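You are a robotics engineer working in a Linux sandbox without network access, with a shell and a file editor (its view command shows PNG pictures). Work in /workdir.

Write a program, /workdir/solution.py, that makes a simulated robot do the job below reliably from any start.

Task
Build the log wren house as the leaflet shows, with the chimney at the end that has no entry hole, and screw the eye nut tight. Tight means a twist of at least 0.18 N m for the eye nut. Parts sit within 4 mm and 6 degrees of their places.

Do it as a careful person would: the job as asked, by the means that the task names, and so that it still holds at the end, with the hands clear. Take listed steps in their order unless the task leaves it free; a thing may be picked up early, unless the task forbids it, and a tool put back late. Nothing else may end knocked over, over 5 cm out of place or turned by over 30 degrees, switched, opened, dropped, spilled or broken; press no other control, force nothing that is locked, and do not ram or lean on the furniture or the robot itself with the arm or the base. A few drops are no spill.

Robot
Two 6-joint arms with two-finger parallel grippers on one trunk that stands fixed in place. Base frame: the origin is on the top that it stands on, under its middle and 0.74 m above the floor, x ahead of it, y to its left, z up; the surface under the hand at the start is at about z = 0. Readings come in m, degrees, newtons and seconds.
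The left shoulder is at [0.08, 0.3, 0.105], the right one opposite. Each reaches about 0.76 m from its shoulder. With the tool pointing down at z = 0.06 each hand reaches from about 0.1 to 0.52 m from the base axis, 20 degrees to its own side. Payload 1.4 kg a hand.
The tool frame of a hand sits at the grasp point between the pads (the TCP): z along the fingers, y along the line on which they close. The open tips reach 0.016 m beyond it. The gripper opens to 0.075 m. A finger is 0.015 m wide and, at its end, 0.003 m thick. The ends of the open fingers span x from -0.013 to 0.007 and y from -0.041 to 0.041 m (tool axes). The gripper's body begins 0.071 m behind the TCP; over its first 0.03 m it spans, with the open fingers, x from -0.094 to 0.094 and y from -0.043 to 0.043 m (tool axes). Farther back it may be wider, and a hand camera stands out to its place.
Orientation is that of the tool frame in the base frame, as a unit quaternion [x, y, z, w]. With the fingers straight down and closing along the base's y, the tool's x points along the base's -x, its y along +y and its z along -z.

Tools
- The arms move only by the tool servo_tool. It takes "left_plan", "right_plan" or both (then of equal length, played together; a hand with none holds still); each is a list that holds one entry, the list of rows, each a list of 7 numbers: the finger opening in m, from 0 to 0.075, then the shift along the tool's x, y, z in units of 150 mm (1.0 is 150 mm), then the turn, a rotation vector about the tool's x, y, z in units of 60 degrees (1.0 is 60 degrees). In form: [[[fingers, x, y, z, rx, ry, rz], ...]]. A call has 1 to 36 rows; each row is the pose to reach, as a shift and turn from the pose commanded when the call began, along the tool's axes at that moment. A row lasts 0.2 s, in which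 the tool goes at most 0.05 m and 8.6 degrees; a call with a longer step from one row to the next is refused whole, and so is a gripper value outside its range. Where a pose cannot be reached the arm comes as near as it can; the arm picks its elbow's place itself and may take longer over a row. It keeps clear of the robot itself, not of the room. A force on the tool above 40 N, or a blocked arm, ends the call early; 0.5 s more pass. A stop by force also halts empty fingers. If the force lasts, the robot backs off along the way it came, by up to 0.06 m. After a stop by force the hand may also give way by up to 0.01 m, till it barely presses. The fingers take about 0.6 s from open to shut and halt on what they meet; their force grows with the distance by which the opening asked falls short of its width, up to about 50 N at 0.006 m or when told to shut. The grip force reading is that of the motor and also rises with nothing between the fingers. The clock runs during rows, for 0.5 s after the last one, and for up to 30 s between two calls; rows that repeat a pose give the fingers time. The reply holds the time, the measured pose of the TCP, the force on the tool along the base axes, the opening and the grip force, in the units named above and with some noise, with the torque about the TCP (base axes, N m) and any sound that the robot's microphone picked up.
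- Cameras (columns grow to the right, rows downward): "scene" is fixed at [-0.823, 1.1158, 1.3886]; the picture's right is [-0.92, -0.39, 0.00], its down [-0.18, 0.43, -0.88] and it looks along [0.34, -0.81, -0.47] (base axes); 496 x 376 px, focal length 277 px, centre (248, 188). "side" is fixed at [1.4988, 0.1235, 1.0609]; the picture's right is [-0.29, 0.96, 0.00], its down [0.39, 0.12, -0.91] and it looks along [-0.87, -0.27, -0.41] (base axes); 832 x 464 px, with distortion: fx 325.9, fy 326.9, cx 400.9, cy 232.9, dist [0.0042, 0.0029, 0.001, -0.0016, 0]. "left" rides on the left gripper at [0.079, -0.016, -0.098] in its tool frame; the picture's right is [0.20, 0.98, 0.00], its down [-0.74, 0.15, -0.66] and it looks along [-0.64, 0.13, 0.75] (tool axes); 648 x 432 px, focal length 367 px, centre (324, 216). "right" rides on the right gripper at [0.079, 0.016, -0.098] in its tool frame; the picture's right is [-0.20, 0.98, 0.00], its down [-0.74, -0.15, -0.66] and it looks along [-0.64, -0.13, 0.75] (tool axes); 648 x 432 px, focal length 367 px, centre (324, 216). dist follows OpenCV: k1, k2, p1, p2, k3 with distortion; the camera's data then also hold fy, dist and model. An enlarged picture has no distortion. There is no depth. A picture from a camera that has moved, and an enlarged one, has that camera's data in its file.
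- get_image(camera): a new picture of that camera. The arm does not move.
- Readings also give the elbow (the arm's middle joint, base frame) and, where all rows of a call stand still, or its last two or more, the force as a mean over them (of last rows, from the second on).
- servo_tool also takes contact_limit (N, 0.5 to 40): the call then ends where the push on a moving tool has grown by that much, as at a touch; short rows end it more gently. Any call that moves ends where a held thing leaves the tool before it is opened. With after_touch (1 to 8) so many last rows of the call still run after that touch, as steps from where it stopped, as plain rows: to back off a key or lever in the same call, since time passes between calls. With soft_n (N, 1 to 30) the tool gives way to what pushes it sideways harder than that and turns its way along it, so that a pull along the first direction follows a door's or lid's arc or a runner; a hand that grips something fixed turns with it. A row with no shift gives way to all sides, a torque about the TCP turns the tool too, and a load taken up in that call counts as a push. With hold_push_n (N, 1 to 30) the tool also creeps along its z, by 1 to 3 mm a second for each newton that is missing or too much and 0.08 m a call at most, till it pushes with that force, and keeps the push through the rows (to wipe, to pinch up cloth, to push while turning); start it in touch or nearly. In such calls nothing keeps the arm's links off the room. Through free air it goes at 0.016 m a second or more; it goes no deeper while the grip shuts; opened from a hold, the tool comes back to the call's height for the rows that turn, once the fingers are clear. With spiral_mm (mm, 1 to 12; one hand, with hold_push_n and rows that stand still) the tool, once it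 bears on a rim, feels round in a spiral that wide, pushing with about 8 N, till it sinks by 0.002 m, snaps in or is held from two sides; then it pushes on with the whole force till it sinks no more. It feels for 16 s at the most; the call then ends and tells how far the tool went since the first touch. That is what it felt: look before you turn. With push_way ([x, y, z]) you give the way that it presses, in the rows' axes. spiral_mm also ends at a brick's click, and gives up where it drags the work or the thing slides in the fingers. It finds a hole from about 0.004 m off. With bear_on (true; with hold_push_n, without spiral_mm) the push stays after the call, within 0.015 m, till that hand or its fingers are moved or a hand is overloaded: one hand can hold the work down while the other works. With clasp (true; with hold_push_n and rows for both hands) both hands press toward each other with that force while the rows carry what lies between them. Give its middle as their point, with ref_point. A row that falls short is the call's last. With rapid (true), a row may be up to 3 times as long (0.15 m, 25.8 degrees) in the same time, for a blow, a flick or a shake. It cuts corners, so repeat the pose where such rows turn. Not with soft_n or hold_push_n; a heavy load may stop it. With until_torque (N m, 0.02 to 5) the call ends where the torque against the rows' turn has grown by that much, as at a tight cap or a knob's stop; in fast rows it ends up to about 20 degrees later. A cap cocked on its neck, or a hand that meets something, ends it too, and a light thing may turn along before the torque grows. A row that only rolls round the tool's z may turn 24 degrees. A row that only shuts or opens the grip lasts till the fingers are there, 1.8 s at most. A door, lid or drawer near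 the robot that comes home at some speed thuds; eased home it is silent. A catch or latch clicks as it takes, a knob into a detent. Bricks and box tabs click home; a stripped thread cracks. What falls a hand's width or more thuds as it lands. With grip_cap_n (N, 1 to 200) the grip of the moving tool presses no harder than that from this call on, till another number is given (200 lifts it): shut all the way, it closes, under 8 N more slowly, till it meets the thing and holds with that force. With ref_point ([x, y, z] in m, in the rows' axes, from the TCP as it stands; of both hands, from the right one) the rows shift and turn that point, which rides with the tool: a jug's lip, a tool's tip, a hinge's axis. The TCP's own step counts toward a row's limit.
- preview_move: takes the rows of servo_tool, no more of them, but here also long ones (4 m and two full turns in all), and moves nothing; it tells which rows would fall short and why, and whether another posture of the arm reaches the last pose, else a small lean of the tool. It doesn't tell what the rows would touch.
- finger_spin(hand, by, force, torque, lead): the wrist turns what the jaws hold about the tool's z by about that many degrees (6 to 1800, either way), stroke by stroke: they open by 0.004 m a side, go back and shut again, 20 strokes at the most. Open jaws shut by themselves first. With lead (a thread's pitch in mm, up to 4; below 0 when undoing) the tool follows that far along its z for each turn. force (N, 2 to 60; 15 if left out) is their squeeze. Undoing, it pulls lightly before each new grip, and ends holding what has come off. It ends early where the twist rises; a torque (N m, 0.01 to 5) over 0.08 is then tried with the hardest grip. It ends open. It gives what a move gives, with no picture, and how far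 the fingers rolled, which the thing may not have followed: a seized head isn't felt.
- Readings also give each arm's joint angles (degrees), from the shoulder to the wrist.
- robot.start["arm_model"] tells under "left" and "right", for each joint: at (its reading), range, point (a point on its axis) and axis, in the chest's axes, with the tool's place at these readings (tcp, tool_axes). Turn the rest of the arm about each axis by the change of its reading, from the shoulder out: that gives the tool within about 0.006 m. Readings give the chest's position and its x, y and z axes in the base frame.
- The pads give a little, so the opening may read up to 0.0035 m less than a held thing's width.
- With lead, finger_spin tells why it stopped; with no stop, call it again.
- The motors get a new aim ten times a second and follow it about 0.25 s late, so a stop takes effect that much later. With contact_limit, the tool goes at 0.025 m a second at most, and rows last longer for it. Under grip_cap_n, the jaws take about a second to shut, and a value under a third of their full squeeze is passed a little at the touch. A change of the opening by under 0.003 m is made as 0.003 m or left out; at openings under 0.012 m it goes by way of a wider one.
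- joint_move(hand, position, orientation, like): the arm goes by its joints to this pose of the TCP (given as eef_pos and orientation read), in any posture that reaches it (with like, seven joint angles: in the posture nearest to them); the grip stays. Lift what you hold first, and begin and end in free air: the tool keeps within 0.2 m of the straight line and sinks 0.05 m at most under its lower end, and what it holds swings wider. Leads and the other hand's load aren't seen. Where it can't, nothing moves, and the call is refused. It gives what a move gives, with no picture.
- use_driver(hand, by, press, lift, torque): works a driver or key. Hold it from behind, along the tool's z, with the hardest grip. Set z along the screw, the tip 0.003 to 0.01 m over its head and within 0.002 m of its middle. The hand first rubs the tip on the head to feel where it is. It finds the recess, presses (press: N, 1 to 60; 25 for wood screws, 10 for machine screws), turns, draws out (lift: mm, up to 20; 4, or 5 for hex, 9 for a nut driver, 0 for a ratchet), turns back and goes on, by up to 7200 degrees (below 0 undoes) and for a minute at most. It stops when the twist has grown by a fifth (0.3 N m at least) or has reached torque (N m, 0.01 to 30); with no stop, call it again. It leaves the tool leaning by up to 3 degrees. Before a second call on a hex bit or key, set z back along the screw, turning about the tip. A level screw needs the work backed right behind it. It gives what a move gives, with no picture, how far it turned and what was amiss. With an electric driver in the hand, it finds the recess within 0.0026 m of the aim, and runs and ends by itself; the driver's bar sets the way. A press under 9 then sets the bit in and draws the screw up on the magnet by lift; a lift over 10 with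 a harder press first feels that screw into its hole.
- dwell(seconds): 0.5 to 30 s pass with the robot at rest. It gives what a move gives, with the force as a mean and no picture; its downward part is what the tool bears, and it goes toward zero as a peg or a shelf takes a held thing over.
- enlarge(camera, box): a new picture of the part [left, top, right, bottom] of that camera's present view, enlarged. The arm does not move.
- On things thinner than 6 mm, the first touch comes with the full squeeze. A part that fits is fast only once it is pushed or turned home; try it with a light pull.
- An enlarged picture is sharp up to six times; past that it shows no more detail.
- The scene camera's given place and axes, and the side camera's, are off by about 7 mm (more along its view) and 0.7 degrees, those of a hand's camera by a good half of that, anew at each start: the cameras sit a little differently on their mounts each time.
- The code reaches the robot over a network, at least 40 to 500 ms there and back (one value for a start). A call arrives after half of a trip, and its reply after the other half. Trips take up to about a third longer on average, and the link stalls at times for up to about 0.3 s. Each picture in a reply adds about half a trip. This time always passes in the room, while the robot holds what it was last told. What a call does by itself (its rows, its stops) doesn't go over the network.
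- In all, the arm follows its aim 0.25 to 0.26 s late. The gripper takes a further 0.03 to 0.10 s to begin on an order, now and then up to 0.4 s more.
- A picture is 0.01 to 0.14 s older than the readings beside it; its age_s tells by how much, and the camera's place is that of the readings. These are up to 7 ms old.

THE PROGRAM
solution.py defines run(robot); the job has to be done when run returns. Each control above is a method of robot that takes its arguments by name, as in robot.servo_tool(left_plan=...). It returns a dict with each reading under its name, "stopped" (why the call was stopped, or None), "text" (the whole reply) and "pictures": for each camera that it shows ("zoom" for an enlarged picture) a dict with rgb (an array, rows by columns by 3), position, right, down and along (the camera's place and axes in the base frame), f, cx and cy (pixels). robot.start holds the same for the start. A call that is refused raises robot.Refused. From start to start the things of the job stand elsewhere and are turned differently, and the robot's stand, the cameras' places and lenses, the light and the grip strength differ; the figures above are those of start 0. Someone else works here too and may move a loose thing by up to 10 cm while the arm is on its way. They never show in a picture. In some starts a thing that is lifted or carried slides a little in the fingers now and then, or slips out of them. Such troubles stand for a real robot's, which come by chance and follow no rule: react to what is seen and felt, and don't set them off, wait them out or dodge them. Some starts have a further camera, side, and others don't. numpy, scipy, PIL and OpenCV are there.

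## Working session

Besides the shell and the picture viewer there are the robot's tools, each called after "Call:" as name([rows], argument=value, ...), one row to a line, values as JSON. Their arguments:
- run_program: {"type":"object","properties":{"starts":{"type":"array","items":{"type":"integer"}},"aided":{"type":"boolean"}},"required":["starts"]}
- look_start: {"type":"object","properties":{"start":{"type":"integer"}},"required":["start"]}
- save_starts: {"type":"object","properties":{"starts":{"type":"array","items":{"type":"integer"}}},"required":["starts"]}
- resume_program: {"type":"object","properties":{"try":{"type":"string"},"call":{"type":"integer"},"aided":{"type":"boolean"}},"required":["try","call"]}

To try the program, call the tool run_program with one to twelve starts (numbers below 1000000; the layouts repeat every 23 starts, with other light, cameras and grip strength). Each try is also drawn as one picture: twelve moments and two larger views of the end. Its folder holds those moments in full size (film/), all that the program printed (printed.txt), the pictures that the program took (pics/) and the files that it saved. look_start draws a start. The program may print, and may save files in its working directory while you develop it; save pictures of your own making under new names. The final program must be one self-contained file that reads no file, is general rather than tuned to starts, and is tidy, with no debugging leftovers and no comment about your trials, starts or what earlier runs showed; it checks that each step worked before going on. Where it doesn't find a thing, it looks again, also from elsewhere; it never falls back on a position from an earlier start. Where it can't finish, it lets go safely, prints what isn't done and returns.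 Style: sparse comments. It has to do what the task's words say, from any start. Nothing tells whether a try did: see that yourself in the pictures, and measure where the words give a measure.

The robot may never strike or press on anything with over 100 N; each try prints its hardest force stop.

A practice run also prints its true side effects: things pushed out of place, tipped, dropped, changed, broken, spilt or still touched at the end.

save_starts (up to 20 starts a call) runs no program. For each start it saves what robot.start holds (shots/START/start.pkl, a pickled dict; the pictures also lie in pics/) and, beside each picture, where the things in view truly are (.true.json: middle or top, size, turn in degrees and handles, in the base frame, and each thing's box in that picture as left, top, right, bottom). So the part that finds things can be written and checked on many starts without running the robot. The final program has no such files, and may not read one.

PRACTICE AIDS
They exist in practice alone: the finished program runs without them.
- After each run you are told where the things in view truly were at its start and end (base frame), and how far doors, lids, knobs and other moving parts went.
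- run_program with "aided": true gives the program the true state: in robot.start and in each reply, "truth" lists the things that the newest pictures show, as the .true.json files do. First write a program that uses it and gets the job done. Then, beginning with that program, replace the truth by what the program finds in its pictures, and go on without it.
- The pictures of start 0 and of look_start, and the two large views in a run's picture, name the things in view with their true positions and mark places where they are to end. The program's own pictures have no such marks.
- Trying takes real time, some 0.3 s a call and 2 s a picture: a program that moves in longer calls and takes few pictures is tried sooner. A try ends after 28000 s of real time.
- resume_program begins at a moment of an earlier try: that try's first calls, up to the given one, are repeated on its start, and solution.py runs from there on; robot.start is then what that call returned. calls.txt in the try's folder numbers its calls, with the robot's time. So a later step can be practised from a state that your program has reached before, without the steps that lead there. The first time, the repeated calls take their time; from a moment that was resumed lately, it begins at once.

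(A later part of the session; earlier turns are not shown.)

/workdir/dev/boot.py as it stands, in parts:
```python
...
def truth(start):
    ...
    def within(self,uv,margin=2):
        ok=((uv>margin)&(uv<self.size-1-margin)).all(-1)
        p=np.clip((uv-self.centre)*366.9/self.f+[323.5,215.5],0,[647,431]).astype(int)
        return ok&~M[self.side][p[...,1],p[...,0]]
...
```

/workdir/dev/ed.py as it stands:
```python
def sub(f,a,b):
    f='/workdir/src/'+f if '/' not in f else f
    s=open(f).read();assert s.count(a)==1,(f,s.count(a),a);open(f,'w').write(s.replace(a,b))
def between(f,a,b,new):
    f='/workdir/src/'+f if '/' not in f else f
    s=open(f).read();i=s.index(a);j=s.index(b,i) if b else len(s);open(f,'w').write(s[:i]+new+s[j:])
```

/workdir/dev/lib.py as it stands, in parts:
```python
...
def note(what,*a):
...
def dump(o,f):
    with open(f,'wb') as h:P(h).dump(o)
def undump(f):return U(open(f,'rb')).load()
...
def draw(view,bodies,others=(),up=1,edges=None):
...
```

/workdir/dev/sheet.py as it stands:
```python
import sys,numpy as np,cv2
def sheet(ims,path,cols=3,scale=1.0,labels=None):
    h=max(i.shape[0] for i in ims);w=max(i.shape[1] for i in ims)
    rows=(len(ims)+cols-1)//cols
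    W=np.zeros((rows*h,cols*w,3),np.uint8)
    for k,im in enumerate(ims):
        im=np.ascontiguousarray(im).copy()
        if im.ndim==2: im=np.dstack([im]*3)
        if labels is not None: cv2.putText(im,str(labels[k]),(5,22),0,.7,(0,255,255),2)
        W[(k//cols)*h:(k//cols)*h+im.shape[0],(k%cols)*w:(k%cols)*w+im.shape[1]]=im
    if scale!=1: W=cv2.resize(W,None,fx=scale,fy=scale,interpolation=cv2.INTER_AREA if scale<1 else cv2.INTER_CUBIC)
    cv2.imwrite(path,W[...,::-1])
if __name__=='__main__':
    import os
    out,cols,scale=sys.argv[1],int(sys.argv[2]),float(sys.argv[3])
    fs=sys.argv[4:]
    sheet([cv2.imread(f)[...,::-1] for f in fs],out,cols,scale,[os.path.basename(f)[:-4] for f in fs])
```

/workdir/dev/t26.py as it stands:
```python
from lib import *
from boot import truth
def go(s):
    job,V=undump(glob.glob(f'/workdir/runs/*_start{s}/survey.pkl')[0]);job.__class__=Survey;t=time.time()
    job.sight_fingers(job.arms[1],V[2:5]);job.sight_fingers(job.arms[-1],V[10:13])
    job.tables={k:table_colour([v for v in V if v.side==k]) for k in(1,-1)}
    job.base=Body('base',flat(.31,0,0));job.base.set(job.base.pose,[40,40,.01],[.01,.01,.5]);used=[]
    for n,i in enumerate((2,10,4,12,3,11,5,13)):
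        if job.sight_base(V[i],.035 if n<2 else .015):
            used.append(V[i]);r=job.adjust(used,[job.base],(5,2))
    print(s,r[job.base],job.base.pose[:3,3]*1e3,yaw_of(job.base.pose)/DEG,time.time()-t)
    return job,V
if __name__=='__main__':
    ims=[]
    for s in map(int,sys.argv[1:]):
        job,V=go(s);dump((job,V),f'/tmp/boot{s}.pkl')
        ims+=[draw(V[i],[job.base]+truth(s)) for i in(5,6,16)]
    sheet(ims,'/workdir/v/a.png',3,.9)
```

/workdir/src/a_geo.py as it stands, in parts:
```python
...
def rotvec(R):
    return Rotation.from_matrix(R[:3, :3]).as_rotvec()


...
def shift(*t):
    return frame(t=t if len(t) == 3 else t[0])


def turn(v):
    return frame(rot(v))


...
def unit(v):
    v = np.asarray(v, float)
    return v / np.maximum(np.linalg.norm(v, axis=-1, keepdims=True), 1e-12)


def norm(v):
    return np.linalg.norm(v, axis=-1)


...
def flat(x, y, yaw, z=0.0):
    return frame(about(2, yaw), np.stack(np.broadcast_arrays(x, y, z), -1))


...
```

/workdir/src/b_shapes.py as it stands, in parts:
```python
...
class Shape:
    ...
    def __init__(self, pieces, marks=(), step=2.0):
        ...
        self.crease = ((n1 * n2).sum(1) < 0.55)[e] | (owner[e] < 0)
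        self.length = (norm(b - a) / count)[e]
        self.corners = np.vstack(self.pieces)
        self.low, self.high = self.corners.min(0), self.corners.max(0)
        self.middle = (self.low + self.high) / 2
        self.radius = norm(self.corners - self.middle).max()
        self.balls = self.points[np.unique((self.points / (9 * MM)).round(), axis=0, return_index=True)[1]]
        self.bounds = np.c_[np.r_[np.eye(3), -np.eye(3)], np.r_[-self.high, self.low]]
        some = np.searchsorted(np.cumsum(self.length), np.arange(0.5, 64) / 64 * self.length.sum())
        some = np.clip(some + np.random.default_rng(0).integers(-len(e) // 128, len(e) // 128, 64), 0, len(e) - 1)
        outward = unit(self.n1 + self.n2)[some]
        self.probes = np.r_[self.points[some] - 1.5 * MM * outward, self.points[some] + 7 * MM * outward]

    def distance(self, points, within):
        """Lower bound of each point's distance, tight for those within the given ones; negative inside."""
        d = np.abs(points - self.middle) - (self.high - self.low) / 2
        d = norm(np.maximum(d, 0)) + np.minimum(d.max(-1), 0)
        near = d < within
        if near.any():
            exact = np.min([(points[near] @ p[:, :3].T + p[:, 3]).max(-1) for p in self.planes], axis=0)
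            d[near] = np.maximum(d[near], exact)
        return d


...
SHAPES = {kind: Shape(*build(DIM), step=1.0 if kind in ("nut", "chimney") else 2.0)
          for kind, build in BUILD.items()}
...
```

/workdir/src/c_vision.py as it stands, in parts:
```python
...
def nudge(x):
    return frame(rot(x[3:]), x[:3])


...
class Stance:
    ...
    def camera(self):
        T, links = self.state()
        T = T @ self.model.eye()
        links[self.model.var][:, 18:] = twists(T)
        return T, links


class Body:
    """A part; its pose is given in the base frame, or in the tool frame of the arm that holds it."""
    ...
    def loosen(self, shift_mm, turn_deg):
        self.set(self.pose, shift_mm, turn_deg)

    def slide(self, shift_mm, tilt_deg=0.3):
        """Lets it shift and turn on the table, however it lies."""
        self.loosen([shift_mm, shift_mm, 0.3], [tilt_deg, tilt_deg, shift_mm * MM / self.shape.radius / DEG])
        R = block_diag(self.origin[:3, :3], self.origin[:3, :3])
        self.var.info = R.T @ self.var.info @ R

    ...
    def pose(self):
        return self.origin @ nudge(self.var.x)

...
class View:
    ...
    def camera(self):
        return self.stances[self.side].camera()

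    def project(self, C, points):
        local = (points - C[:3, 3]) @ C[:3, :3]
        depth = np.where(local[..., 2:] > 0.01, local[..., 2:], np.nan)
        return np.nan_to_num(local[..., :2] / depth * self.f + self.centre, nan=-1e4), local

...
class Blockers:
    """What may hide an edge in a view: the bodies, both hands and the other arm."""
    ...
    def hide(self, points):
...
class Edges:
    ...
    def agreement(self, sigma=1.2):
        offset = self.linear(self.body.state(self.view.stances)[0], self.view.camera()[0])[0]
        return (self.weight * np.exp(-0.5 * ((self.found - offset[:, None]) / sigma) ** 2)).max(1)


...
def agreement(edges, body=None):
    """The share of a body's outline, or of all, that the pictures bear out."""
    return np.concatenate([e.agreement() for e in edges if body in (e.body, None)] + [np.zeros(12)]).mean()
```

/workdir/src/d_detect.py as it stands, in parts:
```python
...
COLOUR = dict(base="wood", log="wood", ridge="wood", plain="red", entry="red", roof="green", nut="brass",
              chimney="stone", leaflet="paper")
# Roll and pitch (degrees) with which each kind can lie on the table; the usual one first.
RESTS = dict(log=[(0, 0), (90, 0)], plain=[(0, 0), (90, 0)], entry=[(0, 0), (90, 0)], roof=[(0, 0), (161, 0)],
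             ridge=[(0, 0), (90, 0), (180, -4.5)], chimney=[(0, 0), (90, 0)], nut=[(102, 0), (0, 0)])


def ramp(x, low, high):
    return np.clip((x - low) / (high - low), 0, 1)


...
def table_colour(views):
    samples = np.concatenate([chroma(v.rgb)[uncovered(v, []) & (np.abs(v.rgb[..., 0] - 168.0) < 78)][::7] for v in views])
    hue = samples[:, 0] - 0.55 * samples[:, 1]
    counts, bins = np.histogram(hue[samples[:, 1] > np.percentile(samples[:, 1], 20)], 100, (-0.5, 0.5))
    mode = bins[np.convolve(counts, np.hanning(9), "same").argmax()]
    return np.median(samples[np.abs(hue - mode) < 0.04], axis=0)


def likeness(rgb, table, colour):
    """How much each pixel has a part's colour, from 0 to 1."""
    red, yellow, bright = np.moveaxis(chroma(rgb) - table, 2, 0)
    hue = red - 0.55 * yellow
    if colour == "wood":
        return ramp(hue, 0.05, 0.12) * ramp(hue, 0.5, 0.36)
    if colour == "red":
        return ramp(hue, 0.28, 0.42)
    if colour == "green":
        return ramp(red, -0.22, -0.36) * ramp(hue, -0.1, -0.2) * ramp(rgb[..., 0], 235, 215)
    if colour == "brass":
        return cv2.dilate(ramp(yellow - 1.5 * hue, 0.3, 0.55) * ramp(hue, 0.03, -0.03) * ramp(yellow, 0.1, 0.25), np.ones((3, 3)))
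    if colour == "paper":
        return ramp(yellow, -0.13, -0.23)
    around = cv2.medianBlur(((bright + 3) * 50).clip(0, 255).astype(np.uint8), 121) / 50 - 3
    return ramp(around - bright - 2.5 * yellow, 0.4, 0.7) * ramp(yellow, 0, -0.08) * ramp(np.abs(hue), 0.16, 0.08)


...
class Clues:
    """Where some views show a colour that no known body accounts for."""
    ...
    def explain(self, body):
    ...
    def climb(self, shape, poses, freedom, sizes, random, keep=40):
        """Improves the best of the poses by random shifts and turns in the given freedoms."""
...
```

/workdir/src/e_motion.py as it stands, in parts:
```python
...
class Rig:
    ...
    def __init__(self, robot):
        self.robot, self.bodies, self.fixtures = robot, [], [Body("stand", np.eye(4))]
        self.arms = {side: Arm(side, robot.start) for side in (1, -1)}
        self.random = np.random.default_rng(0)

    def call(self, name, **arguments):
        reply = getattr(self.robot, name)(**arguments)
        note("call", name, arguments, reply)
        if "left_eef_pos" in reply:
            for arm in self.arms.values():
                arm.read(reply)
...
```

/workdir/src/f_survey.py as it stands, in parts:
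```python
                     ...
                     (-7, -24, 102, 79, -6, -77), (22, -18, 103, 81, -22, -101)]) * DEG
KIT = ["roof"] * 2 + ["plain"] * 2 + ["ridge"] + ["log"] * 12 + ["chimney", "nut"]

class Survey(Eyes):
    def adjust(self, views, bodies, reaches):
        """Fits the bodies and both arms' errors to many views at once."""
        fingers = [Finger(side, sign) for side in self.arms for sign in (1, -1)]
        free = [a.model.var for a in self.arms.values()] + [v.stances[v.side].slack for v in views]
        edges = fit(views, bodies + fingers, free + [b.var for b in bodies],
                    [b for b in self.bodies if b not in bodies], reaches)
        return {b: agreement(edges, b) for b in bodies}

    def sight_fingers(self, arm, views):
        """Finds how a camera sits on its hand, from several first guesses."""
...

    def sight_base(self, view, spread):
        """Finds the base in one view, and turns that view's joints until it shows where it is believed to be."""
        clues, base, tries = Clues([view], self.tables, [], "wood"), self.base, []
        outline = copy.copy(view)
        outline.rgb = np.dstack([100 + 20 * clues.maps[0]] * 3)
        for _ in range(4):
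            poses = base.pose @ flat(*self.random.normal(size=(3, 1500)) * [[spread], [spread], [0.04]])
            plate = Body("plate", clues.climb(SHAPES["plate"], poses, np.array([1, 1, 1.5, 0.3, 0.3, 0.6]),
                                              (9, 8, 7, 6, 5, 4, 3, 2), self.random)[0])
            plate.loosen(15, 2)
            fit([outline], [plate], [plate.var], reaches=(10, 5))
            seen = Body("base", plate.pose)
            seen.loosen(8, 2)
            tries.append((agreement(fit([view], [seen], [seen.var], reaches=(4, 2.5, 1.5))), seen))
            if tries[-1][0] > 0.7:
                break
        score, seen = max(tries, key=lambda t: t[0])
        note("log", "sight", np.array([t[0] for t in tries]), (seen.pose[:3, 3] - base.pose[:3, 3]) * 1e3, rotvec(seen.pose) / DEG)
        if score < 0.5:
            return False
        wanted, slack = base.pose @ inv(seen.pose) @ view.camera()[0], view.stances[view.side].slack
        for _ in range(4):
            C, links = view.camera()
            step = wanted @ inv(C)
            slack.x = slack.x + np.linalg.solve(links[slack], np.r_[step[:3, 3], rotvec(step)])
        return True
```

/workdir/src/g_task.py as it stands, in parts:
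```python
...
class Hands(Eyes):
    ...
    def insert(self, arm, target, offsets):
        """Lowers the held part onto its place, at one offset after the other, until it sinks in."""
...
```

View /workdir/v/a.png

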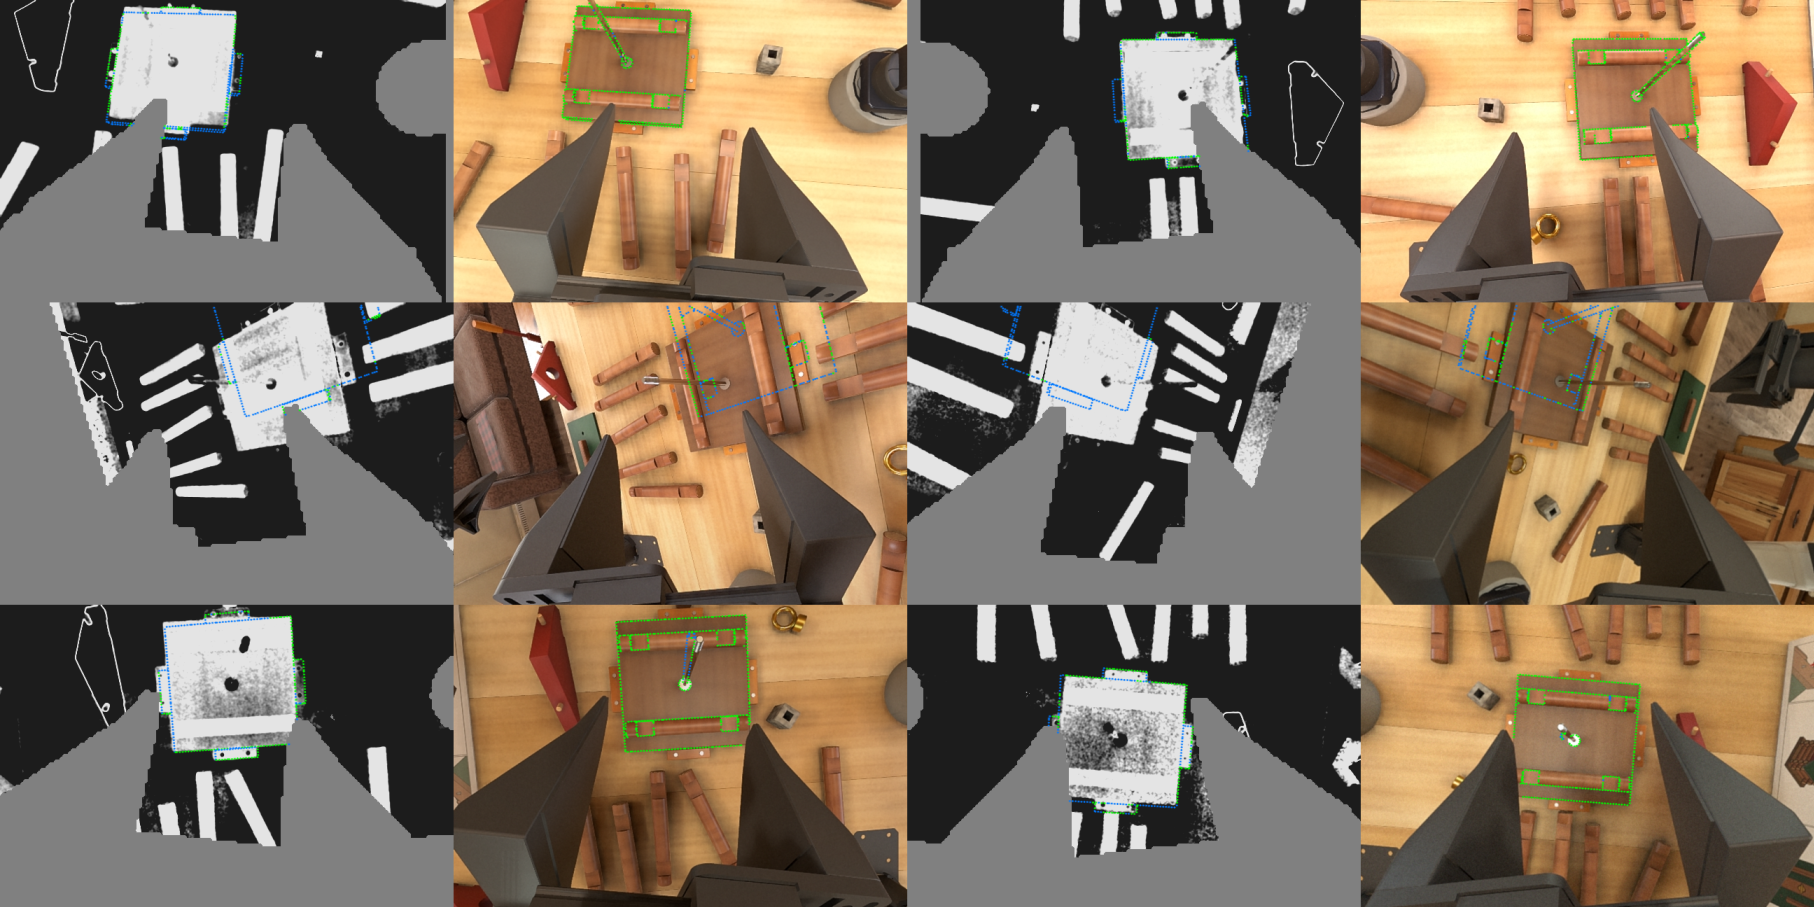

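```bash
cd /workdir; python - <<'E'
import sys;sys.path.insert(0,'dev')
from ed import *
between('b_shapes.py','        some = np.searchsorted','\n    def distance','''        random = np.random.default_rng(0)
        some = np.searchsorted(np.cumsum(self.length), (np.arange(64) + random.random(64)) / 64 * self.length.sum())
        centres = np.array([p.mean(0) for p in self.pieces])[np.maximum(owner[e][some], 0)]
        skin, outward = self.points[some], unit(self.n1 + self.n2)[some]
        core = skin - 1.2 * MM * outward + (centres - skin) * 0.7 * random.random((64, 1)) ** 3
        self.probes = np.r_[core, skin + 7 * MM * outward]
''')
between('f_survey.py','    def sight_base(','        wanted, slack','''    def sight_base(self, view, spread):
        """Finds the base in one view, and turns that view's joints until it shows where it is believed to be."""
        clues, base = Clues([view], self.tables, [], "wood"), self.base
        score, seen, T = 0, None, base.pose
        for attempt in range(24):
            if attempt % 3 == 1:
                poses = base.pose @ flat(*self.random.normal(size=(3, 600)) * [[spread], [spread], [0.04]])
                T = clues.climb(SHAPES["plate"], poses, np.array([1, 1, 0, 0.3, 0.3, 0.6]), (6, 5, 4, 3, 2), self.random, 12)[0]
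            elif attempt:
                T = seen.pose @ nudge(self.random.normal(size=6) * np.r_[[6 * MM] * 3, [2 * DEG] * 3])
            guess = Body("base", T)
            guess.loosen(6, 2)
            found = agreement(fit([view], [guess], [guess.var], reaches=(10, 6, 3, 1.5)))
            if found > score or seen is None:
                score, seen = found, guess
            if score > 0.78:
                break
        note("log", "sight", attempt, score, (seen.pose[:3, 3] - base.pose[:3, 3]) * 1e3, rotvec(seen.pose) / DEG)
        if score < 0.6:
            return False
''')
sub('d_detect.py','return ramp(hue, 0.05, 0.12) * ramp(hue, 0.5, 0.36)','return ramp(hue, 0.035, 0.105) * ramp(cv2.dilate(hue, np.ones((5, 5))), 0.55, 0.4)')
E
cd dev; python t26.py 0 2 4 7 10 13 | grep -v fing
```

```text
[0 0s] sight 23 0.38 [16.41 -7.31 -4.08] [-1.59 -7.8   0.3 ]
[0 0s] sight 1 0.83 [ 16.75 -24.48   1.82] [0.76 2.32 0.01]
[0 0s] sight 0 0.83 [ 4.54  1.28 -7.1 ] [ 1.4  -1.89 -0.25]
[0 0s] sight 0 0.82 [ 0.27 -0.29 -1.17] [-0.08  0.05  0.18]
[0 0s] sight 0 0.81 [-0.23 -0.32  0.88] [0.29 0.26 0.17]
[0 0s] sight 0 0.82 [-0.32 -0.68 -0.6 ] [-0.08  0.09  0.23]
[0 0s] sight 0 0.84 [ 0.09 -3.68  2.4 ] [-0.44 -0.31  0.18]
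[0 0s] sight 0 0.85 [ 0.06 -1.89 -2.34] [-0.76 -0.06  0.25]
0 0.8506907266174203 [335.81 -25.25   0.  ] 0.10347544123251752 4.367525815963745
[0 0s] sight 7 0.79 [ 28.65 -30.18   1.56] [-0.5  -2.34 -1.56]
[0 0s] sight 8 0.79 [  4.32 -10.45  -7.48] [-2.14  0.7   0.51]
[0 0s] sight 23 0.77 [0.8  3.42 1.6 ] [-0.09  0.21  0.46]
[0 0s] sight 0 0.79 [ 2.08 -2.09 -3.18] [ 0.09 -0.37 -0.43]
[0 0s] sight 23 0.74 [-0.26 -0.24 -0.75] [-0.26 -0.16  0.02]
[0 0s] sight 0 0.79 [-0.21 -0.93 -0.4 ] [-0.24 -0.07  0.08]
[0 0s] sight 0 0.79 [-0.91 -0.56 -0.07] [ 0.1   0.15 -0.03]
[0 0s] sight 0 0.83 [ 0.57 -1.38 -2.49] [-0.67 -0.1   0.21]
2 0.8069824802730835 [335.78 -25.03   0.  ] 0.0001427123205019857 6.511099576950073
[0 0s] sight 1 0.83 [ 27.57 -22.87  -4.23] [ 0.83 -1.48 -2.38]
[0 0s] sight 1 0.80 [12.47  1.06 -5.8 ] [-0.16 -2.08  1.35]
[0 0s] sight 0 0.87 [ 0.72  1.16 -0.81] [0.15 0.18 0.33]
[0 0s] sight 0 0.86 [ 1.34 -6.11  2.65] [-0.61 -0.87 -0.58]
[0 0s] sight 0 0.83 [0.09 1.04 0.61] [0.13 0.27 0.1 ]
[0 0s] sight 0 0.85 [-0.52 -0.94  0.22] [-0.01  0.12 -0.01]
[0 0s] sight 0 0.85 [-0.07  1.87 -2.07] [ 0.65  0.17 -0.  ]
[0 0s] sight 0 0.85 [ 0.61 -1.95 -1.39] [-0.84 -0.19 -0.03]
4 0.87037509471187 [335.47 -23.65   0.  ] 0.023795014422713444 4.140521764755249
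[0 0s] sight 2 0.81 [ 17.86 -14.31 -10.54] [ 1.68  2.22 -0.9 ]
[0 0s] sight 0 0.84 [-4.68 -3.51 -2.82] [-1.28  0.93 -1.9 ]
[0 0s] sight 0 0.83 [ 0.34 -0.97 -1.77] [-0.11  0.17 -0.05]
[0 0s] sight 0 0.84 [ 0.96 -2.07 -1.27] [ 0.12 -0.09 -0.39]
[0 0s] sight 0 0.81 [-0.23  0.72 -0.46] [ 0.12  0.14 -0.07]
[0 0s] sight 0 0.85 [ 0.03 -1.24  0.44] [-0.15 -0.11 -0.  ]
[0 0s] sight 0 0.82 [ 1.38  2.67 -4.42] [ 0.85 -0.37 -0.24]
[0 0s] sight 0 0.83 [-0.52 -0.67 -1.33] [-0.66  0.02  0.22]
7 0.8479451376325389 [336.65 -24.32   0.  ] -0.02406542730034523 3.7275490760803223
[0 0s] sight 2 0.80 [ 30.03 -35.03   7.22] [-0.62 -2.89 -1.26]
[0 0s] sight 0 0.82 [-0.5  -6.75 -4.  ] [-2.81  0.21  0.26]
[0 0s] sight 0 0.82 [0.72 2.33 0.43] [-0.12  0.05  0.29]
[0 0s] sight 0 0.80 [-0.61 -4.6  -2.1 ] [-2.12  0.3  -0.76]
[0 0s] sight 0 0.80 [-0.13 -0.13  0.99] [-0.24  0.03 -0.16]
[0 0s] sight 0 0.79 [-0.07 -0.99 -1.23] [ 0.15 -0.53  0.01]
[0 0s] sight 0 0.84 [-0.24  0.08 -2.1 ] [ 0.23  0.05 -0.05]
[0 0s] sight 0 0.83 [ 0.67 -1.2  -1.23] [-0.69 -0.09  0.19]
10 0.8375273997519487 [335.74 -25.35   0.  ] 0.06871720644221298 4.48825740814209
[0 0s] sight 1 0.80 [20.83 37.08 -8.08] [ 1.47  0.79 -0.4 ]
[0 0s] sight 0 0.84 [-5.44  4.75  0.98] [2.27 0.26 1.12]
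[0 0s] sight 0 0.82 [ 0.9   1.21 -1.59] [0.09 0.28 0.31]
[0 0s] sight 0 0.85 [ 1.69 -1.08 -1.39] [ 0.15 -0.13 -0.34]
[0 0s] sight 0 0.82 [-0.29  1.55 -0.94] [ 0.24 -0.01  0.07]
[0 0s] sight 0 0.83 [-0.1  -0.68  0.47] [ 0.14  0.07 -0.04]
[0 0s] sight 0 0.87 [ 1.51  2.84 -1.49] [ 1.09 -0.48 -0.18]
[0 0s] sight 0 0.84 [-1.97 -0.26 -1.84] [-0.61  0.13  0.39]
13 0.8606801452234502 [336.18  25.59   0.  ] 0.06241362856058073 3.383397102355957
```

View /workdir/v/a.png

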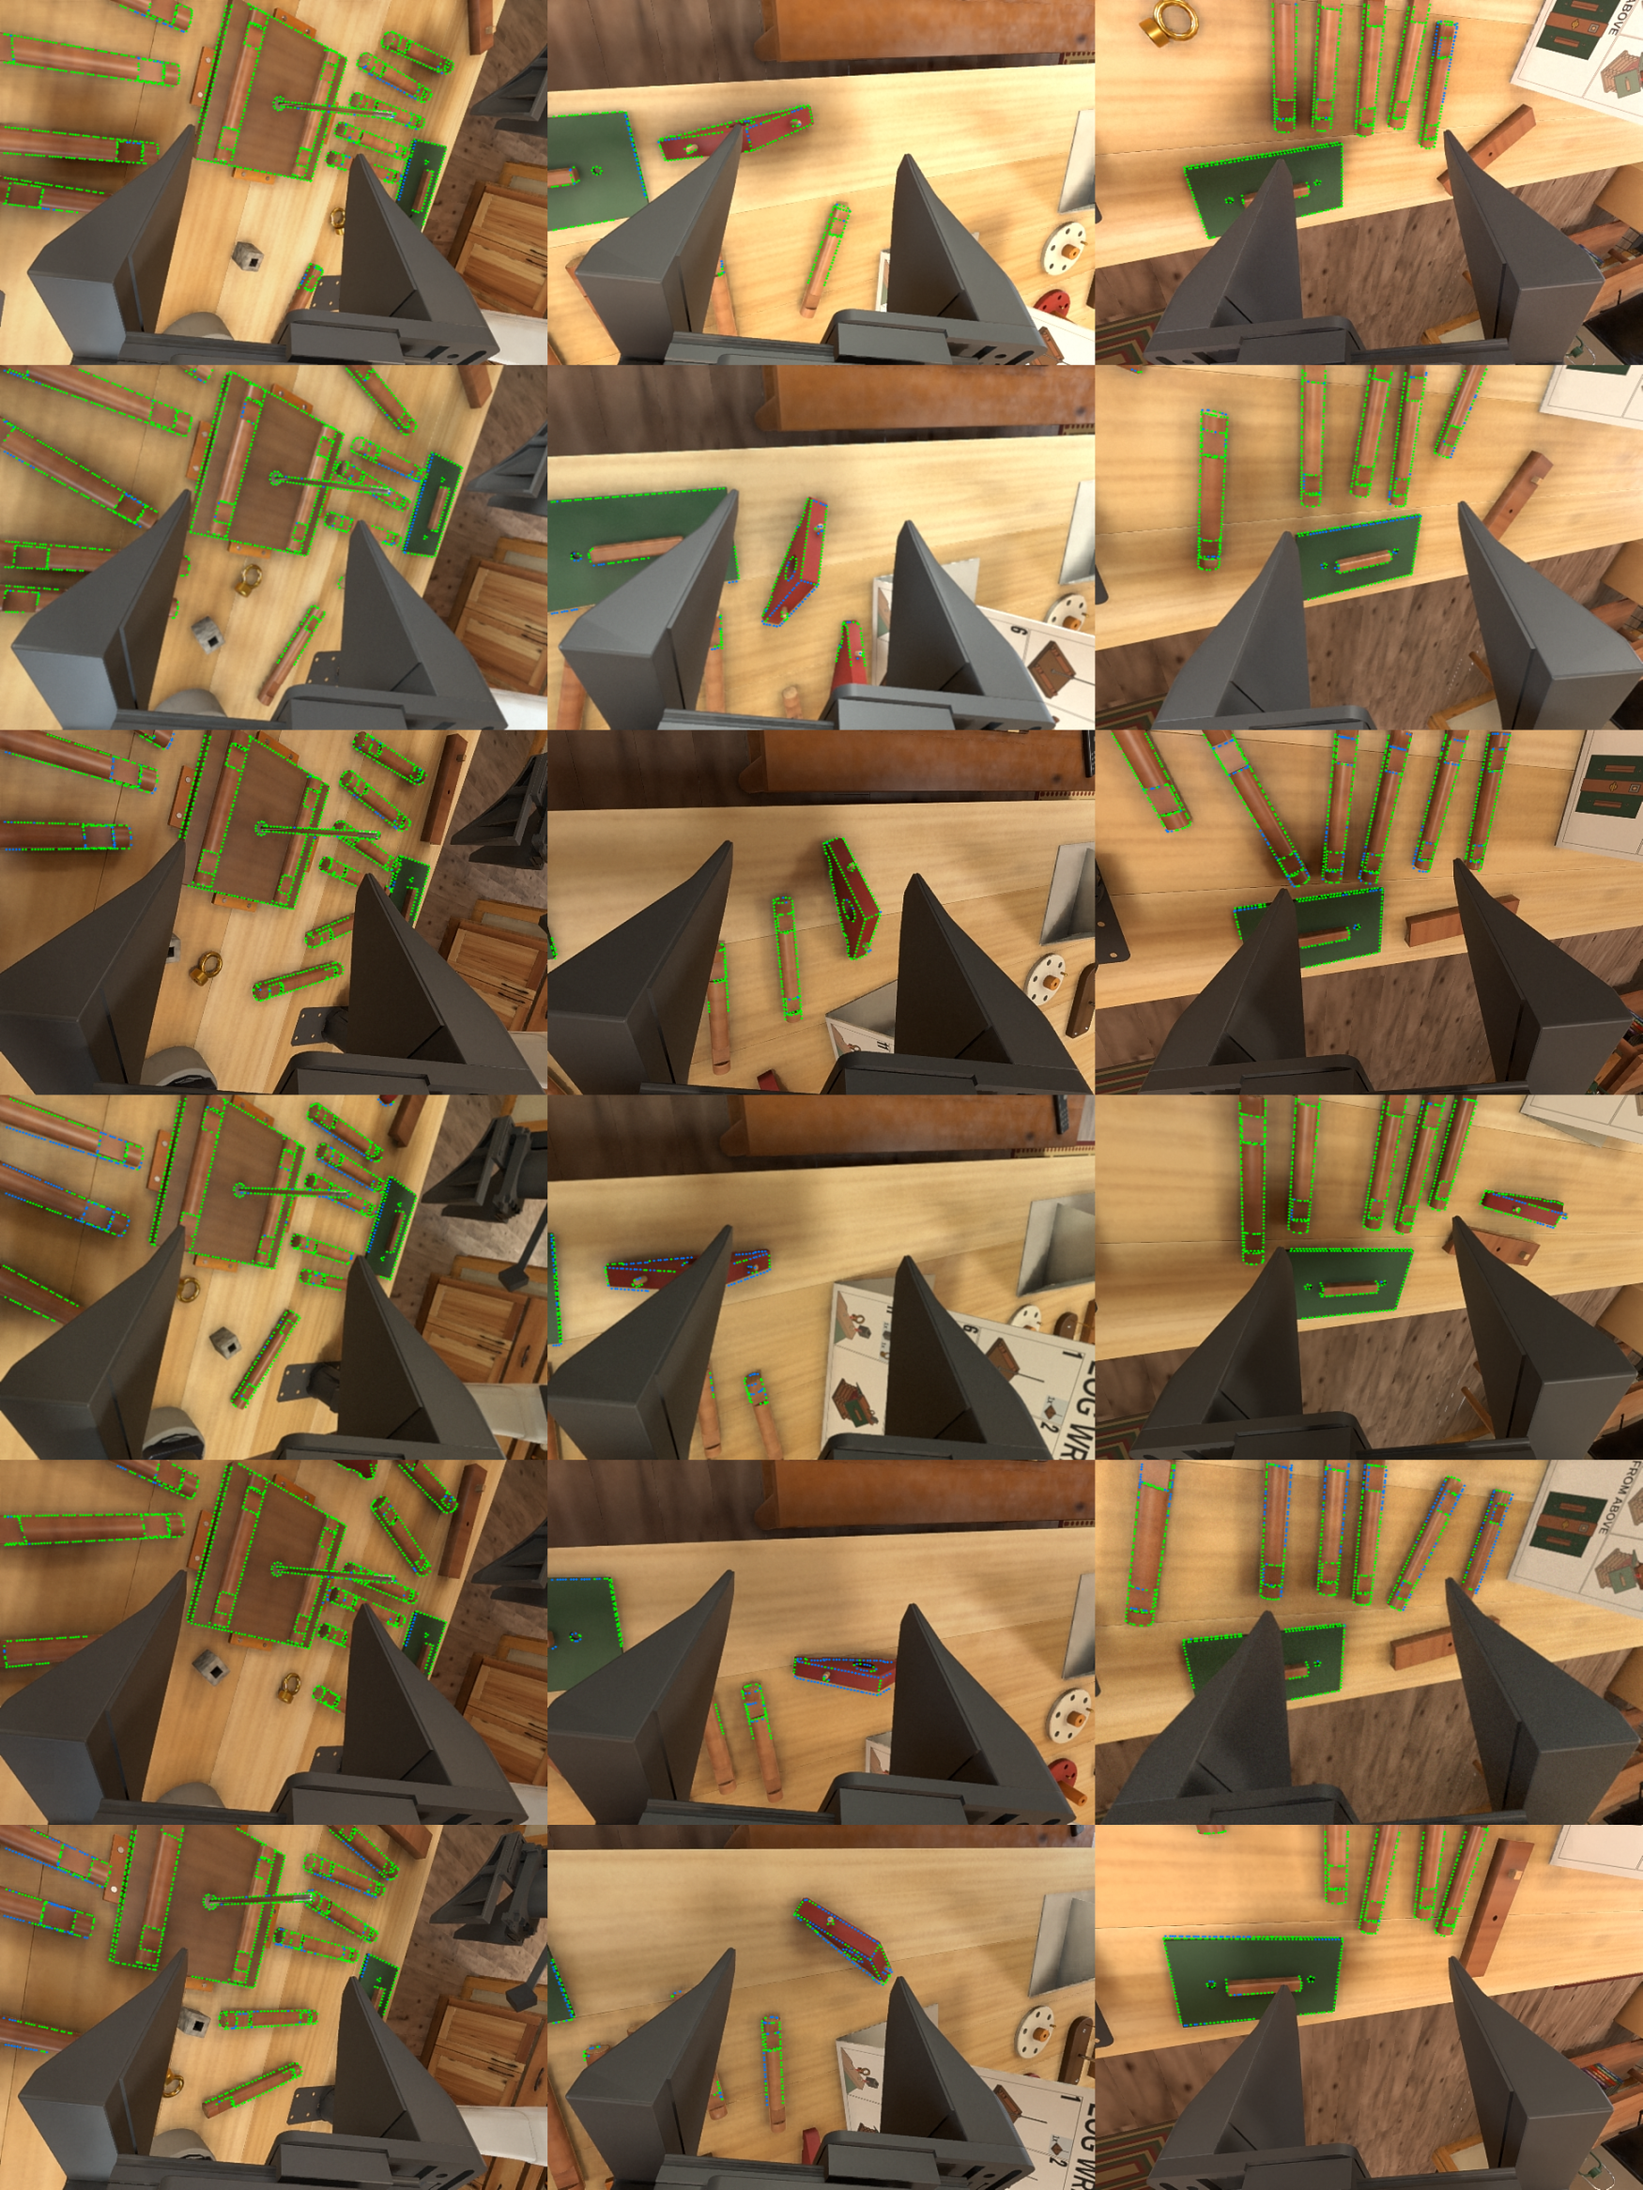

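```bash
cd /workdir; cat >> src/f_survey.py <<'E'

    def calibrate(self, views):
        """Learns both arms' errors from their own fingers and from the base."""
        for arm in self.arms.values():
            self.sight_fingers(arm, [v for v in views if v.side == arm.side][:3])
        self.tables = {side: table_colour([v for v in views if v.side == side]) for side in self.arms}
        self.base = Body("base", flat(0.32, 0, 0))
        self.base.loosen([40, 40, 0.01], [0.01, 0.01, 1])
        used = []
        for view in views * 2:
            if view not in used and self.sight_base(view, 0.015 if used else 0.035):
                used.append(view)
                self.adjust(used, [self.base], (5, 2))
        return len({v.side for v in used}) == 2

    def seeing(self, views, body, most=6):
        """The views that show the body best."""
        points = put(body.pose, np.split(body.shape.probes, 2)[0])

        def worth(view):
            uv, local = view.project(view.camera()[0], points)
            seen = view.within(uv, 4) & ~Blockers(view, []).hide(points)
            return seen.mean() / norm(local).mean()
        return [view for w, view in sorted(((worth(v), v) for v in views), key=lambda p: -p[0])[:most] if w > 0.2]

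    def settle(self, views, kind, T):
        """Fits a part, and the poses that look much like it, near T; gives the best with its score."""
        shape, tries = SHAPES[kind], []
        for twin in [np.zeros(3), *TWINS.get(kind, [])]:
            body = Body(kind, T @ shift(shape.middle) @ turn(twin) @ shift(-shape.middle))
            body.slide(5, 2 if kind == "nut" else 0.3)
            best = self.seeing(views, body)
            edges = fit(best, [body], [body.var], self.bodies, (5, 2.5, 1.2)) if best else []
            tries.append((agreement(edges), body))
        note("log", "   settle", kind, np.array([t[0] for t in tries]))
        return max(tries, key=lambda t: t[0])

    def seek(self, views, kinds, usual=False):
        """Adds what the views show of the wanted kinds to the known bodies; gives the kinds still missing."""
        missing, clues = [], {}
        for kind in kinds:
            if COLOUR[kind] not in clues:
                clues = {COLOUR[kind]: Clues(views, self.tables, self.bodies, COLOUR[kind])}
            traces, tries = clues[COLOUR[kind]], [(0, None)]
            for rest in (RESTS[kind][:1] if usual else RESTS[kind]) * 3:
                T, evidence = traces.guess(kind, rest, self.random)
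                note("log", "  guess", kind, rest, evidence, T[:3, 3] * 1e3)
                if evidence > 0.12:
                    tries.append(self.settle(views, kind, T))
                if tries[-1][0] > 0.62:
                    break
            score, body = max(tries, key=lambda t: t[0])
            if score > 0.42:
                self.bodies.append(body)
                traces.explain(body)
            else:
                missing.append(kind)
        return missing
E
python - <<'E'
import sys;sys.path.insert(0,'dev')
from ed import *
sub('d_detect.py','''nut=[(102, 0), (0, 0)])
''','''nut=[(103, 0), (0, 0)], leaflet=[(0, 0)])
TWINS = dict(log=[EX * math.pi / 2], ridge=[EZ * math.pi])
''')
sub('d_detect.py','RESTS = dict(log=[(0, 0), (90, 0)], ','RESTS = dict(log=[(0, 0)], ')
sub('f_survey.py','KIT = ["roof"]','KIT = ["leaflet"] + ["roof"]')
E
cd dev; cat > t29.py <<'E'
from lib import *
from boot import truth
import lib
def go(s):
    job,V=undump(glob.glob(f'/workdir/runs/*_start{s}/survey.pkl')[0]);job.__class__=Survey;t=time.time()
    n=lib.note;lib.note=lambda *a:None
    job.calibrate([V[i] for i in(2,10,4,12,3,11,5,13)]);lib.note=n
    job.cleats=Body('cleats',job.base.pose);job.bodies=[job.base,job.cleats];t1=time.time()
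    miss=job.seek(V,KIT,True);t2=time.time()
    print('START',s,'missing',miss,t1-t,t2-t1)
    return job,V
if __name__=='__main__':
    ims=[]
    for s in map(int,sys.argv[1:]):
        job,V=go(s);dump((job,V),f'/tmp/boot{s}.pkl')
        for b in truth(s):
            c=min((c for c in job.bodies if COLOUR.get(c.kind)==COLOUR[b.kind]),key=lambda c:norm(c.pose[:2,3]-b.pose[:2,3]));print(f'{norm(c.pose[:2,3]-b.pose[:2,3])*1e3:.1f}',end=' ')
        print()
        ims+=[draw(V[i],job.bodies) for i in(4,7,15)]
    sheet(ims,'/workdir/v/a.png',3,.8)
E
python t29.py 0 | cut -c7-
```

```text
   guess leaflet (0, 0) 0.18 [ 806.9  -112.98    0.  ]
    settle leaflet [0.26]
   guess leaflet (0, 0) 0.33 [645.41 -41.81   0.  ]
    settle leaflet [0.47]
   guess leaflet (0, 0) 0.14 [ 799.3  -155.58    0.  ]
    settle leaflet [0.3]
   guess roof (0, 0) 0.00 [0. 0. 0.]
   guess roof (0, 0) 0.00 [0. 0. 0.]
   guess roof (0, 0) 0.00 [0. 0. 0.]
   guess roof (0, 0) 0.00 [0. 0. 0.]
   guess roof (0, 0) 0.00 [0. 0. 0.]
   guess roof (0, 0) 0.00 [0. 0. 0.]
   guess plain (0, 0) 2.87 [520.79 -65.1    0.  ]
    settle plain [0.85]
   guess plain (0, 0) 1.95 [486.79 366.22   0.  ]
    settle plain [0.65]
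   guess ridge (0, 0) 1.77 [496.82 438.65   0.  ]
    settle ridge [0.45 0.44]
   guess ridge (0, 0) 2.37 [ 632.83 -352.72    0.  ]
    settle ridge [0.51 0.53]
   guess ridge (0, 0) 2.36 [ 614.46 -369.68    0.  ]
    settle ridge [0.57 0.58]
   guess log (0, 0) 3.97 [380.59 177.22  10.55]
    settle log [0.82 0.66]
   guess log (0, 0) 3.66 [ 330.2  -220.61   10.55]
    settle log [0.72 0.57]
   guess log (0, 0) 4.58 [314.69 174.17  10.55]
    settle log [0.86 0.71]
   guess log (0, 0) 4.13 [425.77 159.87  10.55]
    settle log [0.82 0.65]
   guess log (0, 0) 3.58 [238.72 186.95  10.55]
    settle log [0.7  0.63]
   guess log (0, 0) 3.47 [190.93 143.04  10.55]
    settle log [0.85 0.66]
   guess log (0, 0) 3.37 [ 382.03 -231.76   10.55]
    settle log [0.76 0.64]
   guess log (0, 0) 3.35 [559.55 177.07  10.55]
    settle log [0.79 0.67]
   guess log (0, 0) 3.51 [ 430.5  -228.07   10.55]
    settle log [0.71 0.58]
   guess log (0, 0) 3.34 [ 480.54 -262.77   10.55]
    settle log [0.68 0.57]
   guess log (0, 0) 3.03 [ 288.34 -223.01   10.55]
    settle log [0.71 0.57]
   guess log (0, 0) 1.82 [431.9  426.    10.55]
    settle log [0.29 0.32]
   guess log (0, 0) 1.82 [459.62 425.54  10.55]
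    settle log [0.31 0.31]
   guess log (0, 0) 1.77 [481.39 427.6   10.55]
    settle log [0.33 0.29]
   guess chimney (0, 0) 3.79 [137.62 -39.2    0.  ]
    settle chimney [0.86]
   guess nut (103, 0) 1.85 [ 179.07 -210.61   12.5 ]
    settle nut [0.66]
0 missing ['roof', 'roof', 'log'] 4.545072078704834 19.914390563964844
0 1.0 0.6 255.2 0.9 0.9 1.6 1.6 1.1 1.7 1.3 3.8 1.4 Traceback (most recent call last):
  File "/workdir/dev/t29.py", line 17, in <module>
    c=min((c for c in job.bodies if COLOUR.get(c.kind)==COLOUR[b.kind]),key=lambda c:norm(c.pose[:2,3]-b.pose[:2,3]));print(f'{norm(c.pose[:2,3]-b.pose[:2,3])*1e3:.1f}',end=' ')
ValueError: min() iterable argument is empty
```

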